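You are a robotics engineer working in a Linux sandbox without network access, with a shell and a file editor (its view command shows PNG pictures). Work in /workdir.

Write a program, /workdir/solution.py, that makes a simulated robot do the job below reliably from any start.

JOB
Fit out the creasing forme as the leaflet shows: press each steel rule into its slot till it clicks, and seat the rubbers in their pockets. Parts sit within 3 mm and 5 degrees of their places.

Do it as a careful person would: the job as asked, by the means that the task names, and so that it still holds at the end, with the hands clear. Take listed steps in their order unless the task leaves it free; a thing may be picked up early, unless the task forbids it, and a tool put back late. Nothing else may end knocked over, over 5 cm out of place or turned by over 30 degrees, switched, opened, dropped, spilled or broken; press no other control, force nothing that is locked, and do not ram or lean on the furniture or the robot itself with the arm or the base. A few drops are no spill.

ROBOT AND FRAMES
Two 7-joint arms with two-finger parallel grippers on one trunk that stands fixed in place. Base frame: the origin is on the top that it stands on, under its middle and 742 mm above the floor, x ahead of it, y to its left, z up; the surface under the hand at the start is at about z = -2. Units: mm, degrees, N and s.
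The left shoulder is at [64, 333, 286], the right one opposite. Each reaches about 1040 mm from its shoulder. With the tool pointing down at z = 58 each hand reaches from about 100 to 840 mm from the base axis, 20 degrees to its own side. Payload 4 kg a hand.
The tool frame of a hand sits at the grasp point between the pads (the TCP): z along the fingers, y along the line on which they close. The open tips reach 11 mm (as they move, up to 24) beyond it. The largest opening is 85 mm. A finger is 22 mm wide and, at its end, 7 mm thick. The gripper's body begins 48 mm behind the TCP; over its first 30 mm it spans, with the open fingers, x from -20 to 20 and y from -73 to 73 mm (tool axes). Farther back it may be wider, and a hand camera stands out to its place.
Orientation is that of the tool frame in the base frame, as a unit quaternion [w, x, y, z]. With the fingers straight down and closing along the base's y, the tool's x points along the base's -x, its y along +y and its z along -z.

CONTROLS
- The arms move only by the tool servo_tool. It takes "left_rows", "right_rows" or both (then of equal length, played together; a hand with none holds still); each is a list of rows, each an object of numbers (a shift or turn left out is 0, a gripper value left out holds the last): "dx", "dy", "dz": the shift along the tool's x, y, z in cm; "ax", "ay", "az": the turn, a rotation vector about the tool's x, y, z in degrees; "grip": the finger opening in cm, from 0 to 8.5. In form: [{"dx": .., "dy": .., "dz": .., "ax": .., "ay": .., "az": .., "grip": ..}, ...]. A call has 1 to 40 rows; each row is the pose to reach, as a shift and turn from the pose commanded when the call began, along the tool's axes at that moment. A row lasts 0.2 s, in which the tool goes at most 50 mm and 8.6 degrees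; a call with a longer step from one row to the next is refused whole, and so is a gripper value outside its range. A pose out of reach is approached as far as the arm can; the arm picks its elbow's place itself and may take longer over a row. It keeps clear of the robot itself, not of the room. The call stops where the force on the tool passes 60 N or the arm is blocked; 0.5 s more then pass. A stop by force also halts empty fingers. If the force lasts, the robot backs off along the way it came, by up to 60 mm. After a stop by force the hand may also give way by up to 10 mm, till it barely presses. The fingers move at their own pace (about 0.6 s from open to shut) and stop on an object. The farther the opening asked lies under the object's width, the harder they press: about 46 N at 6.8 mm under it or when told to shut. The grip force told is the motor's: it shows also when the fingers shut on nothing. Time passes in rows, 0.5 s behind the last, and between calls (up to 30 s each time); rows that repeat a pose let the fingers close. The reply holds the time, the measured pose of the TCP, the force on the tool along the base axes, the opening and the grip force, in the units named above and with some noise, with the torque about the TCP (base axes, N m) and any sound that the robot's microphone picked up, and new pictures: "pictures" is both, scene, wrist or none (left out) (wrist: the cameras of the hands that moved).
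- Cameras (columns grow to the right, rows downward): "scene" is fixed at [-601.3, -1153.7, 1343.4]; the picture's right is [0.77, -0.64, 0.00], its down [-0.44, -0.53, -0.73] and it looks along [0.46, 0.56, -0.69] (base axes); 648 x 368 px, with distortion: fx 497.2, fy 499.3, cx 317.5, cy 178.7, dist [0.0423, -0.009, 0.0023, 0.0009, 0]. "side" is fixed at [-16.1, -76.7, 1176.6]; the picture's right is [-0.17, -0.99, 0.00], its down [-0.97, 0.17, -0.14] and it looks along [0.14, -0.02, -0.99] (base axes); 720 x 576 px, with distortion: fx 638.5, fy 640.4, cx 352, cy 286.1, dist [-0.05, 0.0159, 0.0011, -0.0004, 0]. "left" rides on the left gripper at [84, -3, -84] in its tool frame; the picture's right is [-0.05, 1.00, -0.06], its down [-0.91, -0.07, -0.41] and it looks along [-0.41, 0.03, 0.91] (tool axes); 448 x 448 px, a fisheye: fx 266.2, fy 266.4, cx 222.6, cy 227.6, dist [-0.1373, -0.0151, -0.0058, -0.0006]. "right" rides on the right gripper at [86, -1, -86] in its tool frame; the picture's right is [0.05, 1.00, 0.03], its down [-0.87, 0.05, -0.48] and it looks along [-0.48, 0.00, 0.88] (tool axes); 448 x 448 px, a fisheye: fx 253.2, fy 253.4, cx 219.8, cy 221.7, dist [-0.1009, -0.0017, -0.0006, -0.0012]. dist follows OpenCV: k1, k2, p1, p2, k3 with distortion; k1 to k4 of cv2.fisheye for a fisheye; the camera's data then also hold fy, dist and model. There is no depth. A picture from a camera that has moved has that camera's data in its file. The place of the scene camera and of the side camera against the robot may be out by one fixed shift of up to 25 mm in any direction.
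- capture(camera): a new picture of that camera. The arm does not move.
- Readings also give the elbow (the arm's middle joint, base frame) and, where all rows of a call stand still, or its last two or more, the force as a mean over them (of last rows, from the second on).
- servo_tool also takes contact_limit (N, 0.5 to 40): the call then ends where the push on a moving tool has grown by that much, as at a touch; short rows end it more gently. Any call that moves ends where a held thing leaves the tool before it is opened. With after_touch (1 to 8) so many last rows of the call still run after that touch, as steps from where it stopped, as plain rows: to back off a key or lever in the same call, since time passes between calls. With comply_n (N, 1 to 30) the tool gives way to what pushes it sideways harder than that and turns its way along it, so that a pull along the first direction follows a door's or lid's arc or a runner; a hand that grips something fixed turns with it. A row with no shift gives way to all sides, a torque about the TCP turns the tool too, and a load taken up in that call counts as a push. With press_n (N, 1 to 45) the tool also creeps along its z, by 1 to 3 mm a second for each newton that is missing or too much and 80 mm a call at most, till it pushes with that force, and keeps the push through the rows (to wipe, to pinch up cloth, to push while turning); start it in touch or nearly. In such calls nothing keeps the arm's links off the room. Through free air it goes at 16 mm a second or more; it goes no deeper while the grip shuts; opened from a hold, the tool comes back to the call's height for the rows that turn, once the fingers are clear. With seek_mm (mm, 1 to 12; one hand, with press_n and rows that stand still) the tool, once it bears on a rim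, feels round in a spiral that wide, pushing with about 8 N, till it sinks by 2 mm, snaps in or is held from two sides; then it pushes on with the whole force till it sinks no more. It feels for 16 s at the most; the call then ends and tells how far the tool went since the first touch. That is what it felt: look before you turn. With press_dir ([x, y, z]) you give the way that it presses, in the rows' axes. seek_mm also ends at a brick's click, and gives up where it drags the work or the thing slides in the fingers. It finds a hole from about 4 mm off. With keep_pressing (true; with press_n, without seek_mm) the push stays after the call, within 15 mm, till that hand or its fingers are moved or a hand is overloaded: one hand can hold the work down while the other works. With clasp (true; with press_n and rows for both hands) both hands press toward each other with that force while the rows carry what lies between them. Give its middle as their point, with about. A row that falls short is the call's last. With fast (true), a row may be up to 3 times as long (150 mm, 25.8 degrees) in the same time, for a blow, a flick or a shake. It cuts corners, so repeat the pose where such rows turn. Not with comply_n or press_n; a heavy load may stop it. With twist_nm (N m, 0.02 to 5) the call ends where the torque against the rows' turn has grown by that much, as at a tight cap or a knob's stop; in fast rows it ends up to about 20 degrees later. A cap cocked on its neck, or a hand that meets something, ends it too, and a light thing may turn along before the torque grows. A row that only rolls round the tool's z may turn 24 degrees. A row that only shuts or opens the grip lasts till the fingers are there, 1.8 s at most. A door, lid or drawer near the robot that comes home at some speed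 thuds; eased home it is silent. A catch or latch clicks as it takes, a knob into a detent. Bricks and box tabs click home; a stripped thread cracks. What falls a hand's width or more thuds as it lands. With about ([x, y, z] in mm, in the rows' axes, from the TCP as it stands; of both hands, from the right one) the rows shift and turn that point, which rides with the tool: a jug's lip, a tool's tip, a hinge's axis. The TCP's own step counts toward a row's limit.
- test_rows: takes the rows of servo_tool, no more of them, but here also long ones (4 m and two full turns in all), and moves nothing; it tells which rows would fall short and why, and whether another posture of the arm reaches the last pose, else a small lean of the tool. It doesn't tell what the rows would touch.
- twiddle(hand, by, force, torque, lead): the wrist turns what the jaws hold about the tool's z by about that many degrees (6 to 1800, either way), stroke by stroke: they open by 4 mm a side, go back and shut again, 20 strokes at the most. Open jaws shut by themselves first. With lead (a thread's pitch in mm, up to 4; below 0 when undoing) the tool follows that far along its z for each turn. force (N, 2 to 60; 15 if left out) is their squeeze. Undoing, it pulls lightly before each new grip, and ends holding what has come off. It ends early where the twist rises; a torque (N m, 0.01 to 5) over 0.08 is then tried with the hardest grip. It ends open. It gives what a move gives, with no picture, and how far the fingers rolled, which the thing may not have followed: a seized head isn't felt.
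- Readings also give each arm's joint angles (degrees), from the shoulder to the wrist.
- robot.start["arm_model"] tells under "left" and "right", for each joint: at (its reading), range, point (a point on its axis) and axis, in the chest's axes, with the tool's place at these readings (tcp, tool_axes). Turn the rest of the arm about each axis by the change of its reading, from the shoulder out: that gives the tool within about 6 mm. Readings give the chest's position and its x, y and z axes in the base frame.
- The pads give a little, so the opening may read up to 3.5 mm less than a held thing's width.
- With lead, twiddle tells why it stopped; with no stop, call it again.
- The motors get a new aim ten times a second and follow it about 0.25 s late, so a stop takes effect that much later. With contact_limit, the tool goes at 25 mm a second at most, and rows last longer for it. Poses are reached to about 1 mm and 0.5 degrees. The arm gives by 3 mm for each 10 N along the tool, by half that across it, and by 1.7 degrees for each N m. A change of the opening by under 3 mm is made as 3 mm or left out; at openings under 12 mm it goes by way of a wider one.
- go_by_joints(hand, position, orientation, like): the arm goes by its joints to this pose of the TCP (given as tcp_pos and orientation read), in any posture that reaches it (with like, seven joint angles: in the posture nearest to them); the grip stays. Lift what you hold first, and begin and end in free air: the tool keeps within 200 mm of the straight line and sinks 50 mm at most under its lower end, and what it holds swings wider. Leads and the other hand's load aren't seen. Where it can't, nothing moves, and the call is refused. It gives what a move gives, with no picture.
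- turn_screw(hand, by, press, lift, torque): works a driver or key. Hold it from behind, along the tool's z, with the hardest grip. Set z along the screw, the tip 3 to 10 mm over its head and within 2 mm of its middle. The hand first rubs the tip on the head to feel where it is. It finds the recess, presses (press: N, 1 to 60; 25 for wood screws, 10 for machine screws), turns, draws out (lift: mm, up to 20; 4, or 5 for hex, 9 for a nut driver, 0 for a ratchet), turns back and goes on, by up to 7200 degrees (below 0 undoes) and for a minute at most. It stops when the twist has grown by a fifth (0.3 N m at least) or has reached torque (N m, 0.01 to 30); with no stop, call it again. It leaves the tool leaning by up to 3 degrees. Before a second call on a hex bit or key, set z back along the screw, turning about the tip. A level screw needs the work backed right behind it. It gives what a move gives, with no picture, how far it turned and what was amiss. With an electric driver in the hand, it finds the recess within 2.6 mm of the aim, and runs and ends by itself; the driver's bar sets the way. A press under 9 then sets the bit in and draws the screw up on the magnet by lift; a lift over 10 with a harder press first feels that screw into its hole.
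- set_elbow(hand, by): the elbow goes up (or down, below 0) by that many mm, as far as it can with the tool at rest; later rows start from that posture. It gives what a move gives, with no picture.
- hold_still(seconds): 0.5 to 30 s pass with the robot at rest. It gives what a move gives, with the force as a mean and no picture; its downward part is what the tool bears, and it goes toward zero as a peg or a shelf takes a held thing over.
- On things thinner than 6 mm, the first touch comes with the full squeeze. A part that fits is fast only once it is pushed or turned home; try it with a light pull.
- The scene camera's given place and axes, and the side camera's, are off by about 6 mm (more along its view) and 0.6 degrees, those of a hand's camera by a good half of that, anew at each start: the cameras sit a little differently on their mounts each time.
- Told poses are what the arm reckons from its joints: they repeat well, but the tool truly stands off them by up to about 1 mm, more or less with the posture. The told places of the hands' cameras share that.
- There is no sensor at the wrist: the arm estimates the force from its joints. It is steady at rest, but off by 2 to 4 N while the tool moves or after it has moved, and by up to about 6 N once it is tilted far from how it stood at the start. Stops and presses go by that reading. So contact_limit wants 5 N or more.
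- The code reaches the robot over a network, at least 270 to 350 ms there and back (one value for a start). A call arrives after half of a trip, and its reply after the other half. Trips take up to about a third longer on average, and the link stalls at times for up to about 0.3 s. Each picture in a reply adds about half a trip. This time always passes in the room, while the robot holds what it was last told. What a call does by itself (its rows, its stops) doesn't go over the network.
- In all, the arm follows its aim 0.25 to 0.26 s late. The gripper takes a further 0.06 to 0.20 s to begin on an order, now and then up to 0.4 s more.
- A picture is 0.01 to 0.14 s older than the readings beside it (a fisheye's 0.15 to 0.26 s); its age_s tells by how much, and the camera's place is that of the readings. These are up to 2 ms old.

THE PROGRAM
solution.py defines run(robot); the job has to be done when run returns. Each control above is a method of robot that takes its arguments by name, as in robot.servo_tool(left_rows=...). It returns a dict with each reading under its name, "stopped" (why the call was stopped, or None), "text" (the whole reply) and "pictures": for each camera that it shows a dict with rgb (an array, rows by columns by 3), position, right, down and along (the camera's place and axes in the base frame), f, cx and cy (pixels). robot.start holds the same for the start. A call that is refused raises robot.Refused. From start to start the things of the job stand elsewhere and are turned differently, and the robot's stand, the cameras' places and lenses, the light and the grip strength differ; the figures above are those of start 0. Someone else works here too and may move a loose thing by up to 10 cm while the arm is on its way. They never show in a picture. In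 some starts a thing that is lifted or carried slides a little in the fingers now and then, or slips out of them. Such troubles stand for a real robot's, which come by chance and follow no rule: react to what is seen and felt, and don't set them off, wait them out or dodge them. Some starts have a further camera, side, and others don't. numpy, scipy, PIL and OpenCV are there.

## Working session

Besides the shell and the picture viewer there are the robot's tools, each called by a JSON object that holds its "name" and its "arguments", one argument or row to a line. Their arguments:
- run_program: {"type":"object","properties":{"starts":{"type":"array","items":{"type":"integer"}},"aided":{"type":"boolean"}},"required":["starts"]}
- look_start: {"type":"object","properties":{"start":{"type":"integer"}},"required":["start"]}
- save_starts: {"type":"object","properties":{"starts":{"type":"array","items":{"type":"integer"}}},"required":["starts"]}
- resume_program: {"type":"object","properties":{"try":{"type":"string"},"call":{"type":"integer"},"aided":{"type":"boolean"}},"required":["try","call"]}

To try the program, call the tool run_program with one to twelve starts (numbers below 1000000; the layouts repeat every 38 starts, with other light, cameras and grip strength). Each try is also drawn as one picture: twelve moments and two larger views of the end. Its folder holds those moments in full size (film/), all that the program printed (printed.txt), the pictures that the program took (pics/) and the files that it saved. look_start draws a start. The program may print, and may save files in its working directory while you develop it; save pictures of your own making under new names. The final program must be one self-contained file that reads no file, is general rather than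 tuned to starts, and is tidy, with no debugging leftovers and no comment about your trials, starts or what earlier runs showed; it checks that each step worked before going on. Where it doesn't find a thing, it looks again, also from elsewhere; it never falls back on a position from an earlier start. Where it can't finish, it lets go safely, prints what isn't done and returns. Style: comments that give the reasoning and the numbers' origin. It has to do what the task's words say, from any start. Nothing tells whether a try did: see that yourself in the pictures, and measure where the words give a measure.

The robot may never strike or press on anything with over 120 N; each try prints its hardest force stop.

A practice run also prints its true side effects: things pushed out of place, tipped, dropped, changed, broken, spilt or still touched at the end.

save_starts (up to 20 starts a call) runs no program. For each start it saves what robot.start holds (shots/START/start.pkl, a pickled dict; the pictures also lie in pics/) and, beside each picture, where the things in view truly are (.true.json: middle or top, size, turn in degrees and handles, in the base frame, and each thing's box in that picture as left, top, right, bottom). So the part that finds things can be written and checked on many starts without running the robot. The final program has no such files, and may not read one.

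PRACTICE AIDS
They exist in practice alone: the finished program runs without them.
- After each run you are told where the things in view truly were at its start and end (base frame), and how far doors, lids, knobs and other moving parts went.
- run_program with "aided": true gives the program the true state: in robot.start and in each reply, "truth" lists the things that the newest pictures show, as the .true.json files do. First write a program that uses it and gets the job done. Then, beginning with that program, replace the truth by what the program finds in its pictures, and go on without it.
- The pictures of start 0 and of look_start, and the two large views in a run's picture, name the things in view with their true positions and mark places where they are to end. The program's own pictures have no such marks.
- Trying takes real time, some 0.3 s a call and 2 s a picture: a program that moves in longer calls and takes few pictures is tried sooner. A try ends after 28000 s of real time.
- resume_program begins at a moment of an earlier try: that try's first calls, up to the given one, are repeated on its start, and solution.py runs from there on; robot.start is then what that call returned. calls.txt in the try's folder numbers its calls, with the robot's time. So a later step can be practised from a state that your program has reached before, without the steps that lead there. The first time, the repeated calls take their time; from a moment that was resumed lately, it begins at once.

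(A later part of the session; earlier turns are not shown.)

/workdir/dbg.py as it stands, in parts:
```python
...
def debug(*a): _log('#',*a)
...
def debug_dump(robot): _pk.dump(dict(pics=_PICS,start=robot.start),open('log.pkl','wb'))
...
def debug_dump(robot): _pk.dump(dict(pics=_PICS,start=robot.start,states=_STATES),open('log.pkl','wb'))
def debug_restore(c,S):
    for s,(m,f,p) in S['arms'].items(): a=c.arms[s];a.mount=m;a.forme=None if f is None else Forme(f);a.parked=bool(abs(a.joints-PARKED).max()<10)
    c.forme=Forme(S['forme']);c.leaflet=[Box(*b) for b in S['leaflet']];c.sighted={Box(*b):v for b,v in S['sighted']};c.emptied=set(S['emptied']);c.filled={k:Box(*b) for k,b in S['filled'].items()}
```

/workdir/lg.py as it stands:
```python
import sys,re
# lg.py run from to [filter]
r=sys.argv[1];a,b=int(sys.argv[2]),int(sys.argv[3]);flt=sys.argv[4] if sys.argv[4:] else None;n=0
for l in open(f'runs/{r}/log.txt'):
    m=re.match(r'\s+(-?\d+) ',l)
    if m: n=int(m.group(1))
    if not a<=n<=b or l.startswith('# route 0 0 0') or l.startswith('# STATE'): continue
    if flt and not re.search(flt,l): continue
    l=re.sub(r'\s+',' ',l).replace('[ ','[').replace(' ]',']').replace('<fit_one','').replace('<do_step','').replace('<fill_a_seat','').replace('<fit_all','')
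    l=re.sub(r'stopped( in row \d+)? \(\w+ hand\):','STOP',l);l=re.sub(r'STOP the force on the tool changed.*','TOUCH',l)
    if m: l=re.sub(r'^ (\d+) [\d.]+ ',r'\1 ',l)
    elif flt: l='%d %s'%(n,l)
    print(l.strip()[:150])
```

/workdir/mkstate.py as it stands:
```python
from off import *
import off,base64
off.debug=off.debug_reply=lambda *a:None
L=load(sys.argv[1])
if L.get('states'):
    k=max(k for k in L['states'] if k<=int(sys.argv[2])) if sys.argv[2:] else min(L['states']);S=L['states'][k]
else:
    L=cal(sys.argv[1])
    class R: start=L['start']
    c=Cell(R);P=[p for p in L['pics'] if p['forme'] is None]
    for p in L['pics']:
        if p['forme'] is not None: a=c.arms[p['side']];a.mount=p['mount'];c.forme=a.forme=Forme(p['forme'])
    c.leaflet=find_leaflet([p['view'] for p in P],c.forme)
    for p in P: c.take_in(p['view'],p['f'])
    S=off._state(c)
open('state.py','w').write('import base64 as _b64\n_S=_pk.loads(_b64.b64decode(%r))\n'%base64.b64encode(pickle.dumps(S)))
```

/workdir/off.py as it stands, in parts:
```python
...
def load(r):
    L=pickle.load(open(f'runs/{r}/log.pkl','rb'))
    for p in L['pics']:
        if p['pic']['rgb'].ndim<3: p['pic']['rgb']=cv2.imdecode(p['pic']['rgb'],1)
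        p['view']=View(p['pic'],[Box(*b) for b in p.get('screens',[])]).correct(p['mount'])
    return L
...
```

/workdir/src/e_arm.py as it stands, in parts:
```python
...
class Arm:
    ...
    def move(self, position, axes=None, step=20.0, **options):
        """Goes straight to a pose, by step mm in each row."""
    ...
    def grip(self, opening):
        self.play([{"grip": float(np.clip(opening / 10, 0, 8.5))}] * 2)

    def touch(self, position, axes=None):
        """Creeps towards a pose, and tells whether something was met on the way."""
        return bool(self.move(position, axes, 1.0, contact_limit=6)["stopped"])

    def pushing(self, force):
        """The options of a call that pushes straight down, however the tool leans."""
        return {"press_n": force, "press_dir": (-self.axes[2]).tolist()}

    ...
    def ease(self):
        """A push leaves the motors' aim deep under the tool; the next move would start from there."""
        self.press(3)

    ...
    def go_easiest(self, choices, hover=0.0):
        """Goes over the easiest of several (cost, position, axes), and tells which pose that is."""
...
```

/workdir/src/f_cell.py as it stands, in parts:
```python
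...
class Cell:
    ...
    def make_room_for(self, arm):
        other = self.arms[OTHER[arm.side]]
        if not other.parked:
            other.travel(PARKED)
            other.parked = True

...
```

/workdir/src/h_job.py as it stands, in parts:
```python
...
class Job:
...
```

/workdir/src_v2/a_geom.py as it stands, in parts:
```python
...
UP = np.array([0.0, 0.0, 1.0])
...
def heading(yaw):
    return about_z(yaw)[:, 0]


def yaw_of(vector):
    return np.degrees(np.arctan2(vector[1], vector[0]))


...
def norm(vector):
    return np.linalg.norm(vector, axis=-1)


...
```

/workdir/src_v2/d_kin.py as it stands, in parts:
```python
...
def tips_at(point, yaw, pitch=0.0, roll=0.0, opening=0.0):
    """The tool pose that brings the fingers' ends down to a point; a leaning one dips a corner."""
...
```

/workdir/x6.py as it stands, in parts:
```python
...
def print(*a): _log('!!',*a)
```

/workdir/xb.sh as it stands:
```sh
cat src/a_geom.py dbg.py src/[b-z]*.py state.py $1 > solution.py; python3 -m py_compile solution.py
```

```bash
cd /workdir && python3 lg.py 024_start6 0 999 "SHORT (red|green)|PLAN (red|green)|SEAT \(|INSPECT|fallen" | tail -32 | grep -v "SEAT (-\?[59]" | cut -c1-120; cat > x8.py <<'EOF'
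def run(robot):
  try:
    j=Job(robot);c=j.cell;debug_restore(c,_S);a=c.arms['left'];c.make_room_for(a);f=a.forme;rng=np.random.default_rng(1)
    mid=np.array([430,330,0.]);p=np.array([496,365,7.]);a.grip(0)
    a.go_easiest([(0,*tips_at(p,-133))],60)
    for k in range(90):
        r=robot.capture(camera='left');t=min((t for t in r['truth'] if t['name'].startswith('ej')),key=lambda t:norm(t['centre']-p));p=np.array(t['centre'])
        top=np.r_[p[:2],2*p[2]-f.table];pos,ax=tips_at(top,-133+rng.uniform(-20,20))
        a.move(pos+12*UP,ax);d=heading(rng.uniform(0,360))*20+(mid-p)*[.4,.4,0]
        if a.touch(pos-10*UP,ax):
            r=a.move(a.position+1.15*d,ax,3,contact_limit=18,**a.pushing(6))
            debug('RESULT',k,t['tilt'],t['yaw'],round(yaw_of(d)),a.force,a.position[2]-pos[2],r['stopped']);a.ease()
        a.move(a.position+50*UP,ax)
  finally: debug_dump(robot)
EOF
python3 - <<'EOF'
import pickle
print(min(pickle.load(open('/workdir/runs/026_start11/log.pkl','rb'))['states']))
EOF
python3 mkstate.py 026_start11; sh xb.sh x8.py
```

```text
308 # PLAN red right [178.31 180.84 3.03] [0. 0. 1.] 0 180 0 [0. 0. 22.61] 23.2484607479674
318 # SEAT (0, -96, 0) [-0.23 -0.01 0.]
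320 # SHORT red 0.05481352472246215 0.05481352472246215 [-0.64 0.44 -0.05]
325 # PLAN red right [430.61 284.7 3.03] [0. 0. 1.] 0 0 10 [-3.54 0. 24.15] 23.2484607479674
336 # SEAT (0, 24, 0) [-0.01 -0.33 -0.]
339 # SHORT red 2.6552428796040104 0.055242879604008976 [-1.43 1.1 -0.31]
351 # INSPECT (0, 84, 0) 0.9342560553633218 [-0.09 0.17 -0.94] [-1.13 0.18 -0.]
351 # INSPECT (0, -36, 0) 0.8974358974358976 [0.13 -0.7 -0.96] [0.34 0.86 0.86]
351 # INSPECT (0, -96, 0) 0.919732441471572 [-0.32 -0.19 -0.61] [1.94 0.74 -0.06]
351 # INSPECT (0, 24, 0) 0.9515570934256056 [-0.01 0.23 -0.16] [-0.28 -0.97 0.2]
351 # PLAN green right [471.1 202.45 3.03] [0. 0. 1.] 0 0 0 [0. 0. 22.61] 23.2484607479674
361 # SEAT (74, 84, 90) [-0.06 0.08 -0.]
364 # SHORT green 2.455366648315973 -0.044633351684026934 [-1.16 -1.73 0.04]
369 # PLAN green left [100.92 -191.6 3.03] [0. 0. 1.] 0 90 0 [0. 0. 21.54] 45.74538224390219
385 # SEAT (-74, -36, 90) [0.73 0.15 0.]
387 # SHORT green 0.339233032727293 0.339233032727293 [-0.31 -0.62 -0.34]
406 # INSPECT (0, 84, 0) 0.9285714285714286 [0.43 0.96 -0.59] [2.5 -0.18 0.31]
406 # INSPECT (0, -36, 0) 0.9330985915492959 [0.46 -0.07 -0.37] [1.93 -0.27 1.02]
406 # INSPECT (0, -96, 0) 0.9450171821305842 [0.1 0.35 -0.2] [2.17 0.12 -0.24]
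406 # INSPECT (0, 24, 0) 0.9285714285714286 [0.28 1.02 0.42] [2. -0.68 0.47]
406 # INSPECT (74, 84, 90) 0.8333333333333334 [0.43 3.73 -2.55] [29.34 0.29 -0.03]
414 # fallen rubber [354.94 39.4 17.13] [-0.02 -0.87 0.49] 0.9375
414 # INSPECT (-74, -36, 90) 0.8928571428571429 [-0.16 -0.19 0.54] [-0.26 -2.4 0.2]
414 # PLAN green left [354.94 39.4 21.] [0. -0.87 0.49] 0 270 -10 [-0. -9.36 21.6] 45.74538224390219
425 # SEAT (74, 84, 90) [0.05 -0.13 0.]
428 # SHORT green 5.0691881250090205 2.0691881250090205 [2.68 -0.2 -2.57]
444 # INSPECT (0, 84, 0) 0.9090909090909093 [0.06 0.48 -0.33] [0.54 -1.16 -0.29]
444 # INSPECT (0, -36, 0) 0.9342560553633218 [0.09 -0.36 -0.23] [1.08 -0.93 1.08]
444 # INSPECT (0, -96, 0) 0.9290540540540541 [-0.35 0.08 -0.38] [3.84 -0.97 0.78]
444 # INSPECT (0, 24, 0) 0.9285714285714286 [0. 0.62 0.25] [0.05 -1.74 0.55]
444 # INSPECT (-74, -36, 90) 0.8811475409836066 [-0.39 -0.41 0.67] [-5.92 -1.76 0.07]
444 # INSPECT (74, 84, 90) 0.8812260536398467 [-0.47 -1.42 0.66] [-9.6 2.83 -0.07]
44
```

```bash
cd /workdir && python3 lg.py 024_start6 354 371 | cut -c1-125; python3 lg.py 024_start6 424 434 | cut -c1-125; grep -h "SHORT \(red\|green\)" runs/024*/log.txt | awk '{printf "%.1f/%.1f ",$4,$5}'; grep -h "SHORT \(long\|medium\|short\)" runs/024*/log.txt | awk '{n++; if($4>5)k++} END{print "rules seek",k,n}'
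```

```text
354 picture 49 take
# SEEN [-1.74 1.29 0.] -0.41925099195024984 1.0 -0.08640740186675139
355 r move<settle<take [469.5 204.3 42.5] y76.4 t0 g 23.2 0 F [0 0 -2]
356 r move<settle<take [469.1 204.1 25.9] y76.2 t0 g 23.2 0 F [-1 -1 -3]
357 r grip<take [469.1 204.1 26.2] y76.4 t0 g 10.8 27 F [-1 -1 -3]
358 r move<take [469.2 203.6 39.9] y76.4 t0 g 10.8 27 F [-1 0 -1]
359 r move<take [469.6 204. 86.7] y76.4 t0 g 10.8 26 F [1 0 -2]
360 r go_by_joints<leg<travel [360. 40.4 100.2] y89.5 t0 g 10.8 26 F [0 -2 1]
361 picture 50 put HELD eject [-0.4 -0.06 22.2] yaw -1 tilt 0
# SEAT (74, 84, 90) [-0.06 0.08 -0.]
362 r move<settle<put [359.6 40.1 48.8] y89.5 t0 g 10.8 27 F [1 -1 -1]
363 r move<touch<put [360.3 40.5 42.7] y89.4 t0 g 10.8 27 F [0 0 -2] TOUCH
364 r press<put [358.6 39.2 40.2] y89.3 t1 g 10.8 26 F [12 1 6]
# SHORT green 2.455366648315973 -0.044633351684026934 [-1.16 -1.73 0.04]
365 r press<put [358.6 39.2 40.2] y89.3 t1 g 10.8 27 F [11 -1 12]
366 r press<ease<put [358.5 39.2 40.2] y89.3 t1 g 10.8 26 F [13 1 3]
367 r grip<put [358.6 39.2 40.2] y89.4 t2 g 16.1 0 F [1 -1 -1]
368 r move<put [349.5 37. 50.2] y89.8 t0 g 16.1 1 F [0 0 -1]
369 r move<put [360.1 41.2 100.6] y89.4 t0 g 16.1 0 F [0 -1 -2]
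# PLAN green left [100.92 -191.6 3.03] [0. 0. 1.] 0 90 0 [0. 0. 21.54] 45.74538224390219
# route 0.5 0 0 20
370 r go_by_joints<leg<travel [365.1 -0.7 291.1] y86.1 t8 g 16.1 0 F [-1 -1 -2]
371 r go_by_joints<leg<leg [475. -442.7 370.] y3.4 t5 g 16.1 0 F [-1 -1 -2]
424 l go_by_joints<leg<travel [350.9 39.7 98.7] y179.6 t10 g 32.9 24 F [1 -2 -1]
425 picture 60 put HELD eject [-7.76 0.31 25.45] yaw 0 tilt 4
# SEAT (74, 84, 90) [0.05 -0.13 0.]
426 l move<settle<put [351.1 39.3 47.6] y179.3 t10 g 32.9 24 F [1 -1 0]
427 l move<touch<put [351.2 39.3 43.8] y179.3 t10 g 32.9 25 F [0 -1 1] TOUCH
428 l press<put [347.9 39.4 40.8] y179.7 t11 g 32.9 25 F [1 -1 3]
# SHORT green 5.0691881250090205 2.0691881250090205 [2.68 -0.2 -2.57]
429 l press<put [347.7 39.5 40.7] y179.9 t12 g 32.9 25 F [0 1 10]
430 l press<ease<put [347.8 39.5 40.7] y179.9 t11 g 32.9 25 F [1 -1 3]
431 l grip<put [347.8 39.5 40.6] y179.9 t11 g 38.9 0 F [0 0 -1]
432 l move<put [346.7 39.9 53.1] y179.9 t11 g 38.9 0 F [0 -1 -1]
433 l move<put [351.1 39.9 99.1] y179.4 t10 g 38.9 0 F [0 -1 -1]
434 l go_by_joints<leg<travel [230.8 -38.4 158.6] y0.1 t15 g 38.9 0 F [0 0 0]
2.2/-0.7 0.3/0.3 2.2/-0.4 2.2/-2.3 3.1/-0.4 1.7/-0.1 1.7/0.5 2.3/-0.2 3.1/-0.1 1.5/0.4 1.6/-0.3 2.1/-0.1 0.5/0.5 1.1/1.1 1.4/-0.1 2.4/0.1 1.3/-0.1 1.3/0.2 0.4/0.4 3.5/0.4 2.6/0.2 1.4/1.4 0.3/0.3 2.5/0.1 0.1/0.1 2.1/0.1 0.1/0.1 2.7/0.1 2.5/-0.0 0.3/0.3 5.1/2.1 -0.3/-0.3 -0.1/-0.1 2.4/0.1 0.7/0.7 0.1/0.1 2.5/-0.1 rules seek 24 82
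```

{"name": "resume_program", "arguments": {
  "try": "026_start11",
  "call": 44,
  "aided": true
}}

```text
start 11: the program crashed; ended at 145 s after 4 calls; force stops 0; side effects: none; picture: runs/028_start11/film.png
truly, at the start (base frame, mm): ejection rubber middle [343.0, 268.0, 7.0], turned 87.0 degrees; ejection rubber middle [219.0, -310.0, 7.0], turned 67.0 degrees; ejection rubber middle [496.0, 365.0, 7.0], turned -41.0 degrees; ejection rubber middle [496.0, -235.0, 7.0], turned 56.0 degrees; ejection rubber middle [180.0, 53.0, 7.0], turned 126.0 degrees; ejection rubber middle [265.0, 473.0, 7.0], turned -152.0 degrees; long creasing rule middle [299.0, 409.0, 17.0], turned 92.0 degrees; long creasing rule middle [300.0, 376.0, 17.0], turned 92.0 degrees; long creasing rule middle [300.0, 344.0, 17.0], turned 92.0 degrees; long creasing rule middle [301.0, 311.0, 17.0], turned 92.0 degrees; medium creasing rule middle [302.0, -177.0, 17.0], turned 87.0 degrees; medium creasing rule middle [336.0, -179.0, 17.0], turned 87.0 degrees; medium creasing rule middle [371.0, -181.0, 17.0], turned 87.0 degrees; medium creasing rule middle [405.0, -182.0, 17.0], turned 87.0 degrees; short creasing rule middle [298.0, -260.0, 17.0], turned 87.0 degrees; short creasing rule middle [332.0, -261.0, 17.0], turned 87.0 degrees
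truly, at the end (base frame, mm): ejection rubber middle [343.0, 268.0, 7.0], turned 87.0 degrees; ejection rubber middle [219.0, -310.0, 7.0], turned 67.0 degrees; ejection rubber middle [496.0, 365.0, 7.0], turned -41.0 degrees; ejection rubber middle [496.0, -235.0, 7.0], turned 56.0 degrees; ejection rubber middle [180.0, 53.0, 7.0], turned 126.0 degrees; ejection rubber middle [265.0, 473.0, 7.0], turned -152.0 degrees; long creasing rule middle [299.0, 409.0, 17.0], turned 92.0 degrees; long creasing rule middle [300.0, 376.0, 17.0], turned 92.0 degrees; long creasing rule middle [300.0, 344.0, 17.0], turned 92.0 degrees; long creasing rule middle [301.0, 311.0, 17.0], turned 92.0 degrees; medium creasing rule middle [302.0, -177.0, 17.0], turned 87.0 degrees; medium creasing rule middle [336.0, -179.0, 17.0], turned 87.0 degrees; medium creasing rule middle [371.0, -181.0, 17.0], turned 87.0 degrees; medium creasing rule middle [405.0, -182.0, 17.0], turned 87.0 degrees; short creasing rule middle [298.0, -260.0, 17.0], turned 87.0 degrees; short creasing rule middle [332.0, -261.0, 17.0], turned 87.0 degrees
Traceback (most recent call last):
  File "solution.py", line 1818, in run
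    a.go_easiest([(0,*tips_at(p,-133))],60)
    ~~~~~~~~~~~~^^^^^^^^^^^^^^^^^^^^^^^^^^^
  File "solution.py", line 1053, in go_easiest
    raise Trouble("a place is out of reach")
<run_path>.Trouble: a place is out of reach
```

```bash
cd /workdir && r=$(ls runs | tail -1); echo $r; grep -c RESULT runs/$r/log.txt; grep RESULT runs/$r/log.txt | grep -v None | cut -c1-200; grep RESULT runs/$r/log.txt | awk '{printf "%s ",$4}'
```

```text
028_start11
0
```

```bash
cd /workdir && ls && wc -l src/* && cat build.sh && cat ed.py && cat src/a_geom.py src/b_forme.py
```

```text
__pycache__
base.py
build.sh
cases.pkl
dbg.py
e1.py
e2.py
e2lib.py
e3.py
e4.py
e5.py
ed.py
layouts.pkl
lg.py
lib.py
m1.py
m10.py
m2.py
m3.py
m4.py
m5.py
m6.py
m7.py
m8.py
m9.py
mk_layouts.py
mkcases.py
mkstate.py
o1.txt
o2.txt
off.py
ov.py
p1.py
p2.py
p3.py
pics
pre.py
runs
shots
sm.py
solution.py
src
src_v1
src_v2
start0
state.py
t1.py
t_b.py
t_edge.py
t_fit.py
t_flat.py
t_ho.py
t_ins.py
t_kin.py
t_leaf.py
t_leaf2.py
t_out.py
t_pinch.py
t_plan.py
t_route.py
t_spot.py
t_things.py
v
v1.py
v2.py
v3.py
v4.py
vc.py
vp.py
x1.py
x2.py
x3.py
x4.py
x5.py
x6.py
x7.py
x8.py
xb.sh
  216 src/a_geom.py
  177 src/b_forme.py
   51 src/c1_leaflet.py
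  138 src/c2_parts.py
  144 src/c3_strays.py
   98 src/d_kin.py
  264 src/e_arm.py
  265 src/f_cell.py
  169 src/g_plan.py
  252 src/h_job.py
 1774 total
cat src/a_geom.py dbg.py src/[b-z]*.py > solution.py; python3 -m py_compile solution.py
import glob
def _find(a):
    F=[f for f in sorted(glob.glob('src/*.py')) for _ in range(open(f).read().count(a))]
    assert len(F)==1,(a,F);return F[0]
def sub(*x):
    a,b=x[-2:];f=_find(a);s=open(f).read();open(f,'w').write(s.replace(a,b))
def between(*x):
    a,b,new=x[-3:];f=_find(a);s=open(f).read();i=s.index(a);j=s.index(b,i+1) if b else len(s);open(f,'w').write(s[:i]+new+s[j:])
import collections
import itertools

import cv2
import numpy as np
from scipy import ndimage
from scipy.optimize import least_squares
from scipy.spatial.transform import Rotation

UP = np.array([0.0, 0.0, 1.0])


class Trouble(Exception):
    """A step didn't work out."""


# ---------------------------------------------------------------- geometry

def turn(vector):
    """Rotation matrix of a rotation vector in degrees."""
    return Rotation.from_rotvec(np.asarray(vector, float), degrees=True).as_matrix()


def turn_of(matrix):
    """Rotation vector, in degrees, of a rotation matrix."""
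    return Rotation.from_matrix(matrix).as_rotvec(degrees=True)


def about_z(yaw):
    c, s = np.cos(np.radians(yaw)), np.sin(np.radians(yaw))
    return np.array([[c, -s, 0.0], [s, c, 0.0], [0.0, 0.0, 1.0]])


def heading(yaw):
    return about_z(yaw)[:, 0]


def yaw_of(vector):
    return np.degrees(np.arctan2(vector[1], vector[0]))


def wrap(angle, period=360.0):
    return (angle + period / 2) % period - period / 2


def norm(vector):
    return np.linalg.norm(vector, axis=-1)


class View:
    """A picture with its lens and its place (axes: columns right, down, along)."""

    def __init__(self, picture, screens=()):
        self.rgb = picture["rgb"].astype(np.float32)
        self.screens = list(screens)  # the parts of the hand that stand in the picture
        self.focal = np.array([picture["f"], picture.get("fy", picture["f"])])
        self.centre = np.array([picture["cx"], picture["cy"]])
        self.dist = np.r_[picture.get("dist", []), np.zeros(5)]
        self.fisheye = picture.get("model") == "fisheye"
        self.told_place = self.place = np.array(picture["position"], float)
        axes = np.array([picture["right"], picture["down"], picture["along"]], float).T
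        self.told_axes = self.axes = Rotation.from_matrix(axes).as_matrix()

    def correct(self, mount):
        """Applies the camera's error on its bracket: shift and turn in its own axes."""
        self.place = self.told_place + self.told_axes @ mount[:3]
        self.axes = self.told_axes @ turn(mount[3:])
        return self

    def pixels(self, points):
        """Where points show; those outside the lens's field land far off the picture."""
        x, y, z = np.moveaxis((np.asarray(points) - self.place) @ self.axes, -1, 0)
        k = self.dist
        radius = np.hypot(x, y) + 1e-9
        angle = np.arctan2(radius, z)
        if self.fisheye:
            a2 = angle ** 2
            gain = angle * (1 + a2 * (k[0] + a2 * (k[1] + a2 * (k[2] + a2 * k[3])))) / radius
            u, v = x * gain, y * gain
        else:
            a, b = x / np.maximum(z, 1e-3), y / np.maximum(z, 1e-3)
            r2 = a * a + b * b
            gain = 1 + r2 * (k[0] + r2 * (k[1] + r2 * k[4]))
            u = a * gain + 2 * k[2] * a * b + k[3] * (r2 + 2 * a * a)
            v = b * gain + k[2] * (r2 + 2 * b * b) + 2 * k[3] * a * b
        inside = angle < (1.08 if self.fisheye else 0.9)
        return np.where(inside[..., None], np.stack([u, v], -1) * self.focal + self.centre, -1e3)

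    def sample(self, points, image=None):
        """The picture's values at points in space; NaN where it doesn't show them."""
        image = self.rgb if image is None else image
        at = self.pixels(points).astype(np.float32)
        flat = at.reshape(-1, at.shape[-2], 2)
        values = cv2.remap(image, flat, None, cv2.INTER_LINEAR, borderValue=(np.nan,) * 4)
        return values.reshape(at.shape[:-1] + image.shape[2:])

    def grain(self, points, direction):
        """Millimetres per pixel at points, along a direction."""
        return 1 / np.maximum(norm(self.pixels(points + direction) - self.pixels(points)), 0.05)

    def shows(self, points, screens, margin=0.0):
        """Whether points lie in the picture with nothing known in front of them."""
        at = self.pixels(points)
        shown = ((at > 0) & (at < np.array(self.rgb.shape[1::-1]) - 1)).all(-1)
        for screen in [*screens, *self.screens]:
            shown &= ~screen.hides(self.place, points, margin)
        return shown


class Box:
    """A cuboid: a part, a rack or an obstacle."""

    def __init__(self, centre, axes, size, kind=None):
        self.centre, self.axes, self.size = np.array(centre, float), axes, np.array(size, float)
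        self.kind = kind
        self.yaw = yaw_of(axes[:, 0])
        self.top = self.centre[2] + abs(axes[2]) @ self.size / 2

    def local(self, points):
        return (points - self.centre) @ self.axes

    def distance(self, points):
        """Distance from the surface, below zero inside."""
        beyond = abs(self.local(points)) - self.size / 2
        return norm(np.maximum(beyond, 0)) + np.minimum(beyond.max(-1), 0)

    def hides(self, eye, points, margin=0.0):
        """Whether the sight lines from the eye to the points pass through the box."""
        start, way = self.local(eye), (points - eye) @ self.axes + 1e-9
        edge = np.sign(way) * (self.size / 2 + margin)
        enter, leave = ((-edge - start) / way).max(-1), ((edge - start) / way).min(-1)
        return np.maximum(enter, 0) < np.minimum(leave, 1)

    def moved(self, shift, yaw=0.0):
        return Box(self.centre + shift, about_z(yaw) @ self.axes, self.size, self.kind)

    def rolled(self, angle):
        """The same solid, with its axes named anew by quarter turns about its length."""
        roll = turn([angle, 0, 0])
        return Box(self.centre, self.axes @ roll, abs(self.size @ roll), self.kind)

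    def resting(self):
        """The same solid, described so that its z points up."""
        return max(map(self.rolled, (0, 90, 180, 270)), key=lambda box: box.axes[2, 2])

    def levelled(self):
        """A side that seems to slope by less than 7 mm and 18 degrees is in truth lying flat."""
        axes = self.axes
        for k in range(3):
            slope = axes[2, k]
            if abs(slope) < min(0.3, 7 / self.size[k]):
                hinge = np.cross(UP, axes[:, k])
                axes = turn(np.degrees(np.arcsin(slope)) * hinge / norm(hinge)) @ axes
        return Box(self.centre, axes, self.size, self.kind)

    def is_under(self, point):
        return self.hides(point + 100 * UP, point - 100 * UP)


class Rod:
    """A cylinder with round ends, as an obstacle."""

    def __init__(self, start, end, radius):
        self.start, self.way, self.radius = np.array(start, float), np.subtract(end, start), radius
        self.top = max(start[2], end[2]) + radius

    def distance(self, points):
        share = np.clip((points - self.start) @ self.way / (self.way @ self.way), 0, 1)
        return norm(points - self.start - share[..., None] * self.way) - self.radius


def plan_grid(z, step, xs=(-80, 1080), ys=(-850, 850)):
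    """Points of a level plane; by default all of the bench that the hands reach."""
    x, y = np.meshgrid(np.arange(*xs, step), np.arange(*ys, step), indexing="ij")
    return np.stack([x, y, np.full(x.shape, z)], -1)


def blobs(mask, grid, least, most):
    """The grid points of each connected patch whose number of cells is in the range."""
    labels, _ = ndimage.label(mask)
    patches = (grid[cut][labels[cut] == n] for n, cut in enumerate(ndimage.find_objects(labels), 1))
    return [points for points in patches if least <= len(points) <= most]


def steepest(profiles):
    """For each row, where it rises most (to a fraction of a sample) and its slope there."""
    slopes = ndimage.gaussian_filter1d(profiles, 2.5, axis=1, order=1, mode="nearest")
    last = slopes.shape[1] - 1
    peak = np.clip(slopes.argmax(1), 1, last - 1)
    before, top, after = (slopes[np.arange(len(slopes)), peak + k] for k in (-1, 0, 1))
    fraction = np.clip(0.5 * (before - after) / np.minimum(before - 2 * top + after, -1e-6), -1, 1)
    return peak + fraction, top * ((peak > 2) & (peak < last - 2))


def robust_fit(misses, spread, noise=0.4):
    """The change, of about the given spreads, that best removes misses in spite of outliers."""
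    spread = np.array(spread, float)

    def terms(x, tolerance):
        miss = misses(x * spread) / tolerance
        return np.r_[np.sign(miss) * np.sqrt(np.log1p(miss ** 2)), x]
    x = np.zeros(len(spread))
    for tolerance in (5 * noise, noise):
        x = least_squares(terms, x, args=(tolerance,), xtol=1e-4, ftol=1e-5).x
    return x * spread


def narrow_in(score, guesses, spread, keep=15):
    """A random search that scatters ever closer round its best rows: (the best one, its score)."""
    chance = np.random.default_rng(0)
    for share in (1, 1, 0.7, 0.5, 0.3, 0.2, 0.1, 0):
        scores = np.concatenate([score(rows) for rows in np.array_split(guesses, len(guesses) // 5000 + 1)])
        best = guesses[np.argsort(-scores)[:keep]]
        draws = best[np.arange(20 * keep) % len(best)]
        guesses = np.vstack([best, draws + share * chance.normal(0, spread, draws.shape)])
    return best[0], scores.max()


# ---------------------------------------------------------------- the forme

# The kit at its nominal size, in mm; one common scale, measured on the forme, applies to all.
# The forme is a carton blank with panels 72 and 48 wide and 100 high. Its origin is the middle
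# of the third long slot from the left, on the top face, x along that slot towards the leaflet.
SIZE = {"long": (92, 2, 23.3), "medium": (64, 2, 23.3), "short": (40, 2, 23.3),
        "red": (50, 12, 16), "green": (36, 12, 16)}
SEATS = {"long": [(0, y, 0) for y in (120, 48, 0, -72)],
         "medium": [(98, 84, 90), (50, 84, 90), (-50, -36, 90), (-98, -36, 90)],
         "short": [(50, 24, 90), (-50, 24, 90), (50, -96, 90), (-50, -96, 90)],
         "red": [(0, y, 0) for y in (84, 24, -36, -96)],
         "green": [(74, 84, 90), (-74, -36, 90)]}
RULES, RUBBERS = ("long", "medium", "short"), ("red", "green")  # the leaflet's steps 2 to 6
NAME = {kind: kind + (" rule" if kind in RULES else " rubber") for kind in SEATS}
BOARD_THICKNESS, SLOT_DEPTH, POCKET_DEPTH = 18.0, 12.0, 3.0


def forme_probes():
    """Places where two facing edges of an opening can be measured: one row for each pair."""
    rows = []
    for kind, seats in SEATS.items():
        width = SIZE[kind][1] + 0.7
        for seat in seats:
            along, across = heading(seat[2]), heading(seat[2] + 90)
            # A bridge parts each long slot in two.
            pieces = [(25.1, 42.8), (-25.1, 42.8)] if kind == "long" else [(0, SIZE[kind][0] + 0.8)]
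            for shift, length in pieces:
                middle = np.r_[seat[:2], 0] + shift * along
                rows.append((seat, middle, along, length / 2, 0.2 * width * across))
                for step in np.linspace(6 - length / 2, length / 2 - 6, int(length // 10)):
                    rows.append((seat, middle + step * along, across, width / 2, 4 * along))
    seats, *columns = zip(*rows)
    return (seats, *map(np.array, columns))


PROBE_SEAT, PROBE_MIDDLE, PROBE_NORMAL, PROBE_HALF, PROBE_BREADTH = forme_probes()


class Forme:
    def __init__(self, pose):
        self.pose = np.array(pose, float)
        self.origin, self.yaw, self.scale = self.pose[:3], self.pose[3], self.pose[4]
        self.table = self.origin[2] - BOARD_THICKNESS * self.scale

    def point(self, x, y, z=0.0):
        return self.origin + self.scale * about_z(self.yaw) @ [x, y, z]

    def size(self, kind):
        return self.scale * np.array(SIZE[kind], float)

    def boxes(self):
        """The board, and the steel plate with its bolts that shows at both ends."""
        axes = about_z(self.yaw)
        return [Box(self.point(0, 6, -9), axes, self.scale * np.array([250, 292, 18])),
                Box(self.point(0, 6, -15), axes, self.scale * np.array([250, 326, 6]))]

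    def bench(self):
        """The forme is bolted squarely to the middle of the bench; nothing beyond counts as a part."""
        return Box(self.point(0, 0, -BOARD_THICKNESS), about_z(self.yaw), [770, 1200, 40])

    def surroundings(self):
        """Shelves, stacks and trucks may stand behind the bench and beside it."""
        axes = about_z(self.yaw)
        return [Box(self.origin + axes @ centre, axes, size) for centre, size in (
            ((980, 0, 0), (1000, 4000, 560)), ((0, 1380, 0), (4000, 1000, 560)), ((0, -1380, 0), (4000, 1000, 560)))]

    def seated(self, kind, seat):
        """Where a part is when it is home in a seat."""
        depth = SLOT_DEPTH if kind in RULES else POCKET_DEPTH
        return Box(self.point(*seat[:2], SIZE[kind][2] / 2 - depth),
                   about_z(self.yaw + seat[2]), self.size(kind), kind)

    def measure(self, view, reach, filled=()):
        """Finds the openings' edges within reach (mm) of where this pose puts them.

        Edges count only in facing pairs at the right distance: that cancels the bias of blur
        and rejects whatever stands in front. Gives probe numbers, camera rays and mm per pixel.
        """
        axes = about_z(self.yaw)
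        middle = self.origin + self.scale * PROBE_MIDDLE @ axes.T
        normal, half = PROBE_NORMAL @ axes.T, PROBE_HALF * self.scale
        breadth = np.linspace(-1, 1, 9)[:, None, None, None] * (PROBE_BREADTH @ axes.T)[:, None]
        grain = view.grain(middle, normal)
        step = (reach + 2 * grain) / 20
        offsets = half[:, None] + np.arange(-20, 21) * step[:, None]
        grey = view.rgb @ np.float32([0.6, 0.4, 0.0])
        good, found = grain < 2.5, []
        for sign in (1, -1):
            points = middle[:, None] + sign * offsets[..., None] * normal[:, None] + breadth
            profile = np.nan_to_num(view.sample(points, grey)).mean(0)
            index, slope = steepest(profile)
            wood = np.percentile(profile[:, -1], 75)
            good &= (slope * grain / step > 0.08 * wood) & (profile[:, -1] > 0.55 * wood)
            found.append(half + (index - 20) * step)
        good &= abs(found[0] + found[1] - 2 * half) < 0.6 + 1.2 * grain
        ends = np.stack([middle + found[0][:, None] * normal, middle - found[1][:, None] * normal], 1)
        good &= [seat not in filled for seat in PROBE_SEAT]
        return np.flatnonzero(good), (ends[good] - view.place) @ view.axes, grain[good]

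    def misses(self, view, measured):
        """By how many pixels the measured openings miss this pose."""
        probes, rays, grain = measured
        rays = rays @ view.axes.T
        points = (view.place + rays * (self.origin[2] - view.place[2]) / rays[..., 2:]).mean(1)
        local = (points - self.origin) @ about_z(self.yaw) - self.scale * PROBE_MIDDLE[probes]
        return (local * PROBE_NORMAL[probes]).sum(1) / grain

    def fitted(self, view, spread, reaches, filled=()):
        """The pose that suits one picture, each of its values held to this one by a spread."""
        forme = self
        for reach in reaches:
            measured = forme.measure(view, reach, filled)
            change = robust_fit(lambda x: Forme(self.pose + x).misses(view, measured), spread)
            forme = Forme(self.pose + change)
        return forme


def spot_forme(view):
    """The forme's pose from the pattern of its six pockets in one picture, or None."""
    grid = plan_grid(13.0, 2.0)
    plan = np.nan_to_num(view.sample(grid))
    wood = cv2.morphologyEx(plan, cv2.MORPH_CLOSE, np.ones((13, 13)))
    dark = (plan[..., 0] < 0.6 * wood[..., 0]) & (wood[..., 0] > 1.15 * wood[..., 2])
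    dark = ndimage.binary_opening(dark, np.ones((3, 3)))  # removes the slots
    spots = np.array([complex(*points.mean(0)[:2]) for points in blobs(dark, grid, 60, 260)])
    pockets = np.array([complex(*seat[:2]) for kind in RUBBERS for seat in SEATS[kind]])
    # As complex numbers, turn and scale are one factor. Five pockets also match the wrong way
    # round, so the slots have the last word.
    tried, best, most = set(), None, 45
    for (a, b), i in itertools.product(itertools.permutations(spots, 2), range(3)):
        factor = (b - a) / (pockets[i + 1] - pockets[i])
        if not 0.85 < abs(factor) < 1.17:
            continue
        apart = abs(a + factor * (pockets - pockets[i])[:, None] - spots)
        match = np.where(apart.min(1) < 7, apart.argmin(1), -1)
        if (match >= 0).sum() < 4 or tuple(match) in tried:
            continue
        tried.add(tuple(match))
        factor, origin = np.polyfit(pockets[match >= 0], spots[match[match >= 0]], 1)
        forme = Forme([origin.real, origin.imag, 13.0, np.angle(factor, True), abs(factor)])
        forme = forme.fitted(view, [3, 3, 0.1, 1, 0.02], (3, 1.5))
        count = len(forme.measure(view, 1.5)[0])
        if count > most:
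            best, most = forme, count
    return best


def calibrate(views, forme, height_spread):
    """Solves for a hand camera's mounting error and the forme's pose together.

    Pictures from different places and turns of the hand only agree for the right mounting.
    """
    # Mounting spreads are the stated ones: about 3.5 mm (more along the view) and 0.35 degrees.
    spread = [3.5, 3.5, 5, 0.35, 0.35, 0.35, 10, 10, height_spread, 2, 0.03]
    change = np.zeros(11)
    for first in (True, False):
        guess, measured = Forme(forme.pose + change[6:]), []
        for view in views:
            view.correct(change[:6])
            own = spot_forme(view) if first else guess
            if own is not None and abs(wrap(own.yaw - forme.yaw)) < 10:
                own = own.fitted(view, [1, 1, 1, 0.2, 0.002], (2.5,))
                measured.append((view, own.measure(view, 1.5)))
        if not measured:
            raise Trouble("the hand's camera doesn't find the forme")

        def misses(x):
            return np.concatenate([Forme(forme.pose + x[6:]).misses(view.correct(x[:6]), edges)
                                   for view, edges in measured])
        change = robust_fit(misses, spread)
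    left = misses(change)
    debug("calibration", change, len(left), np.median(abs(left)), [len(e[0]) for v, e in measured])
    if (abs(left) < 0.7).sum() < 200:
        raise Trouble("the hand's pictures of the forme don't agree")
    return change[:6], Forme(forme.pose + change[6:])
```

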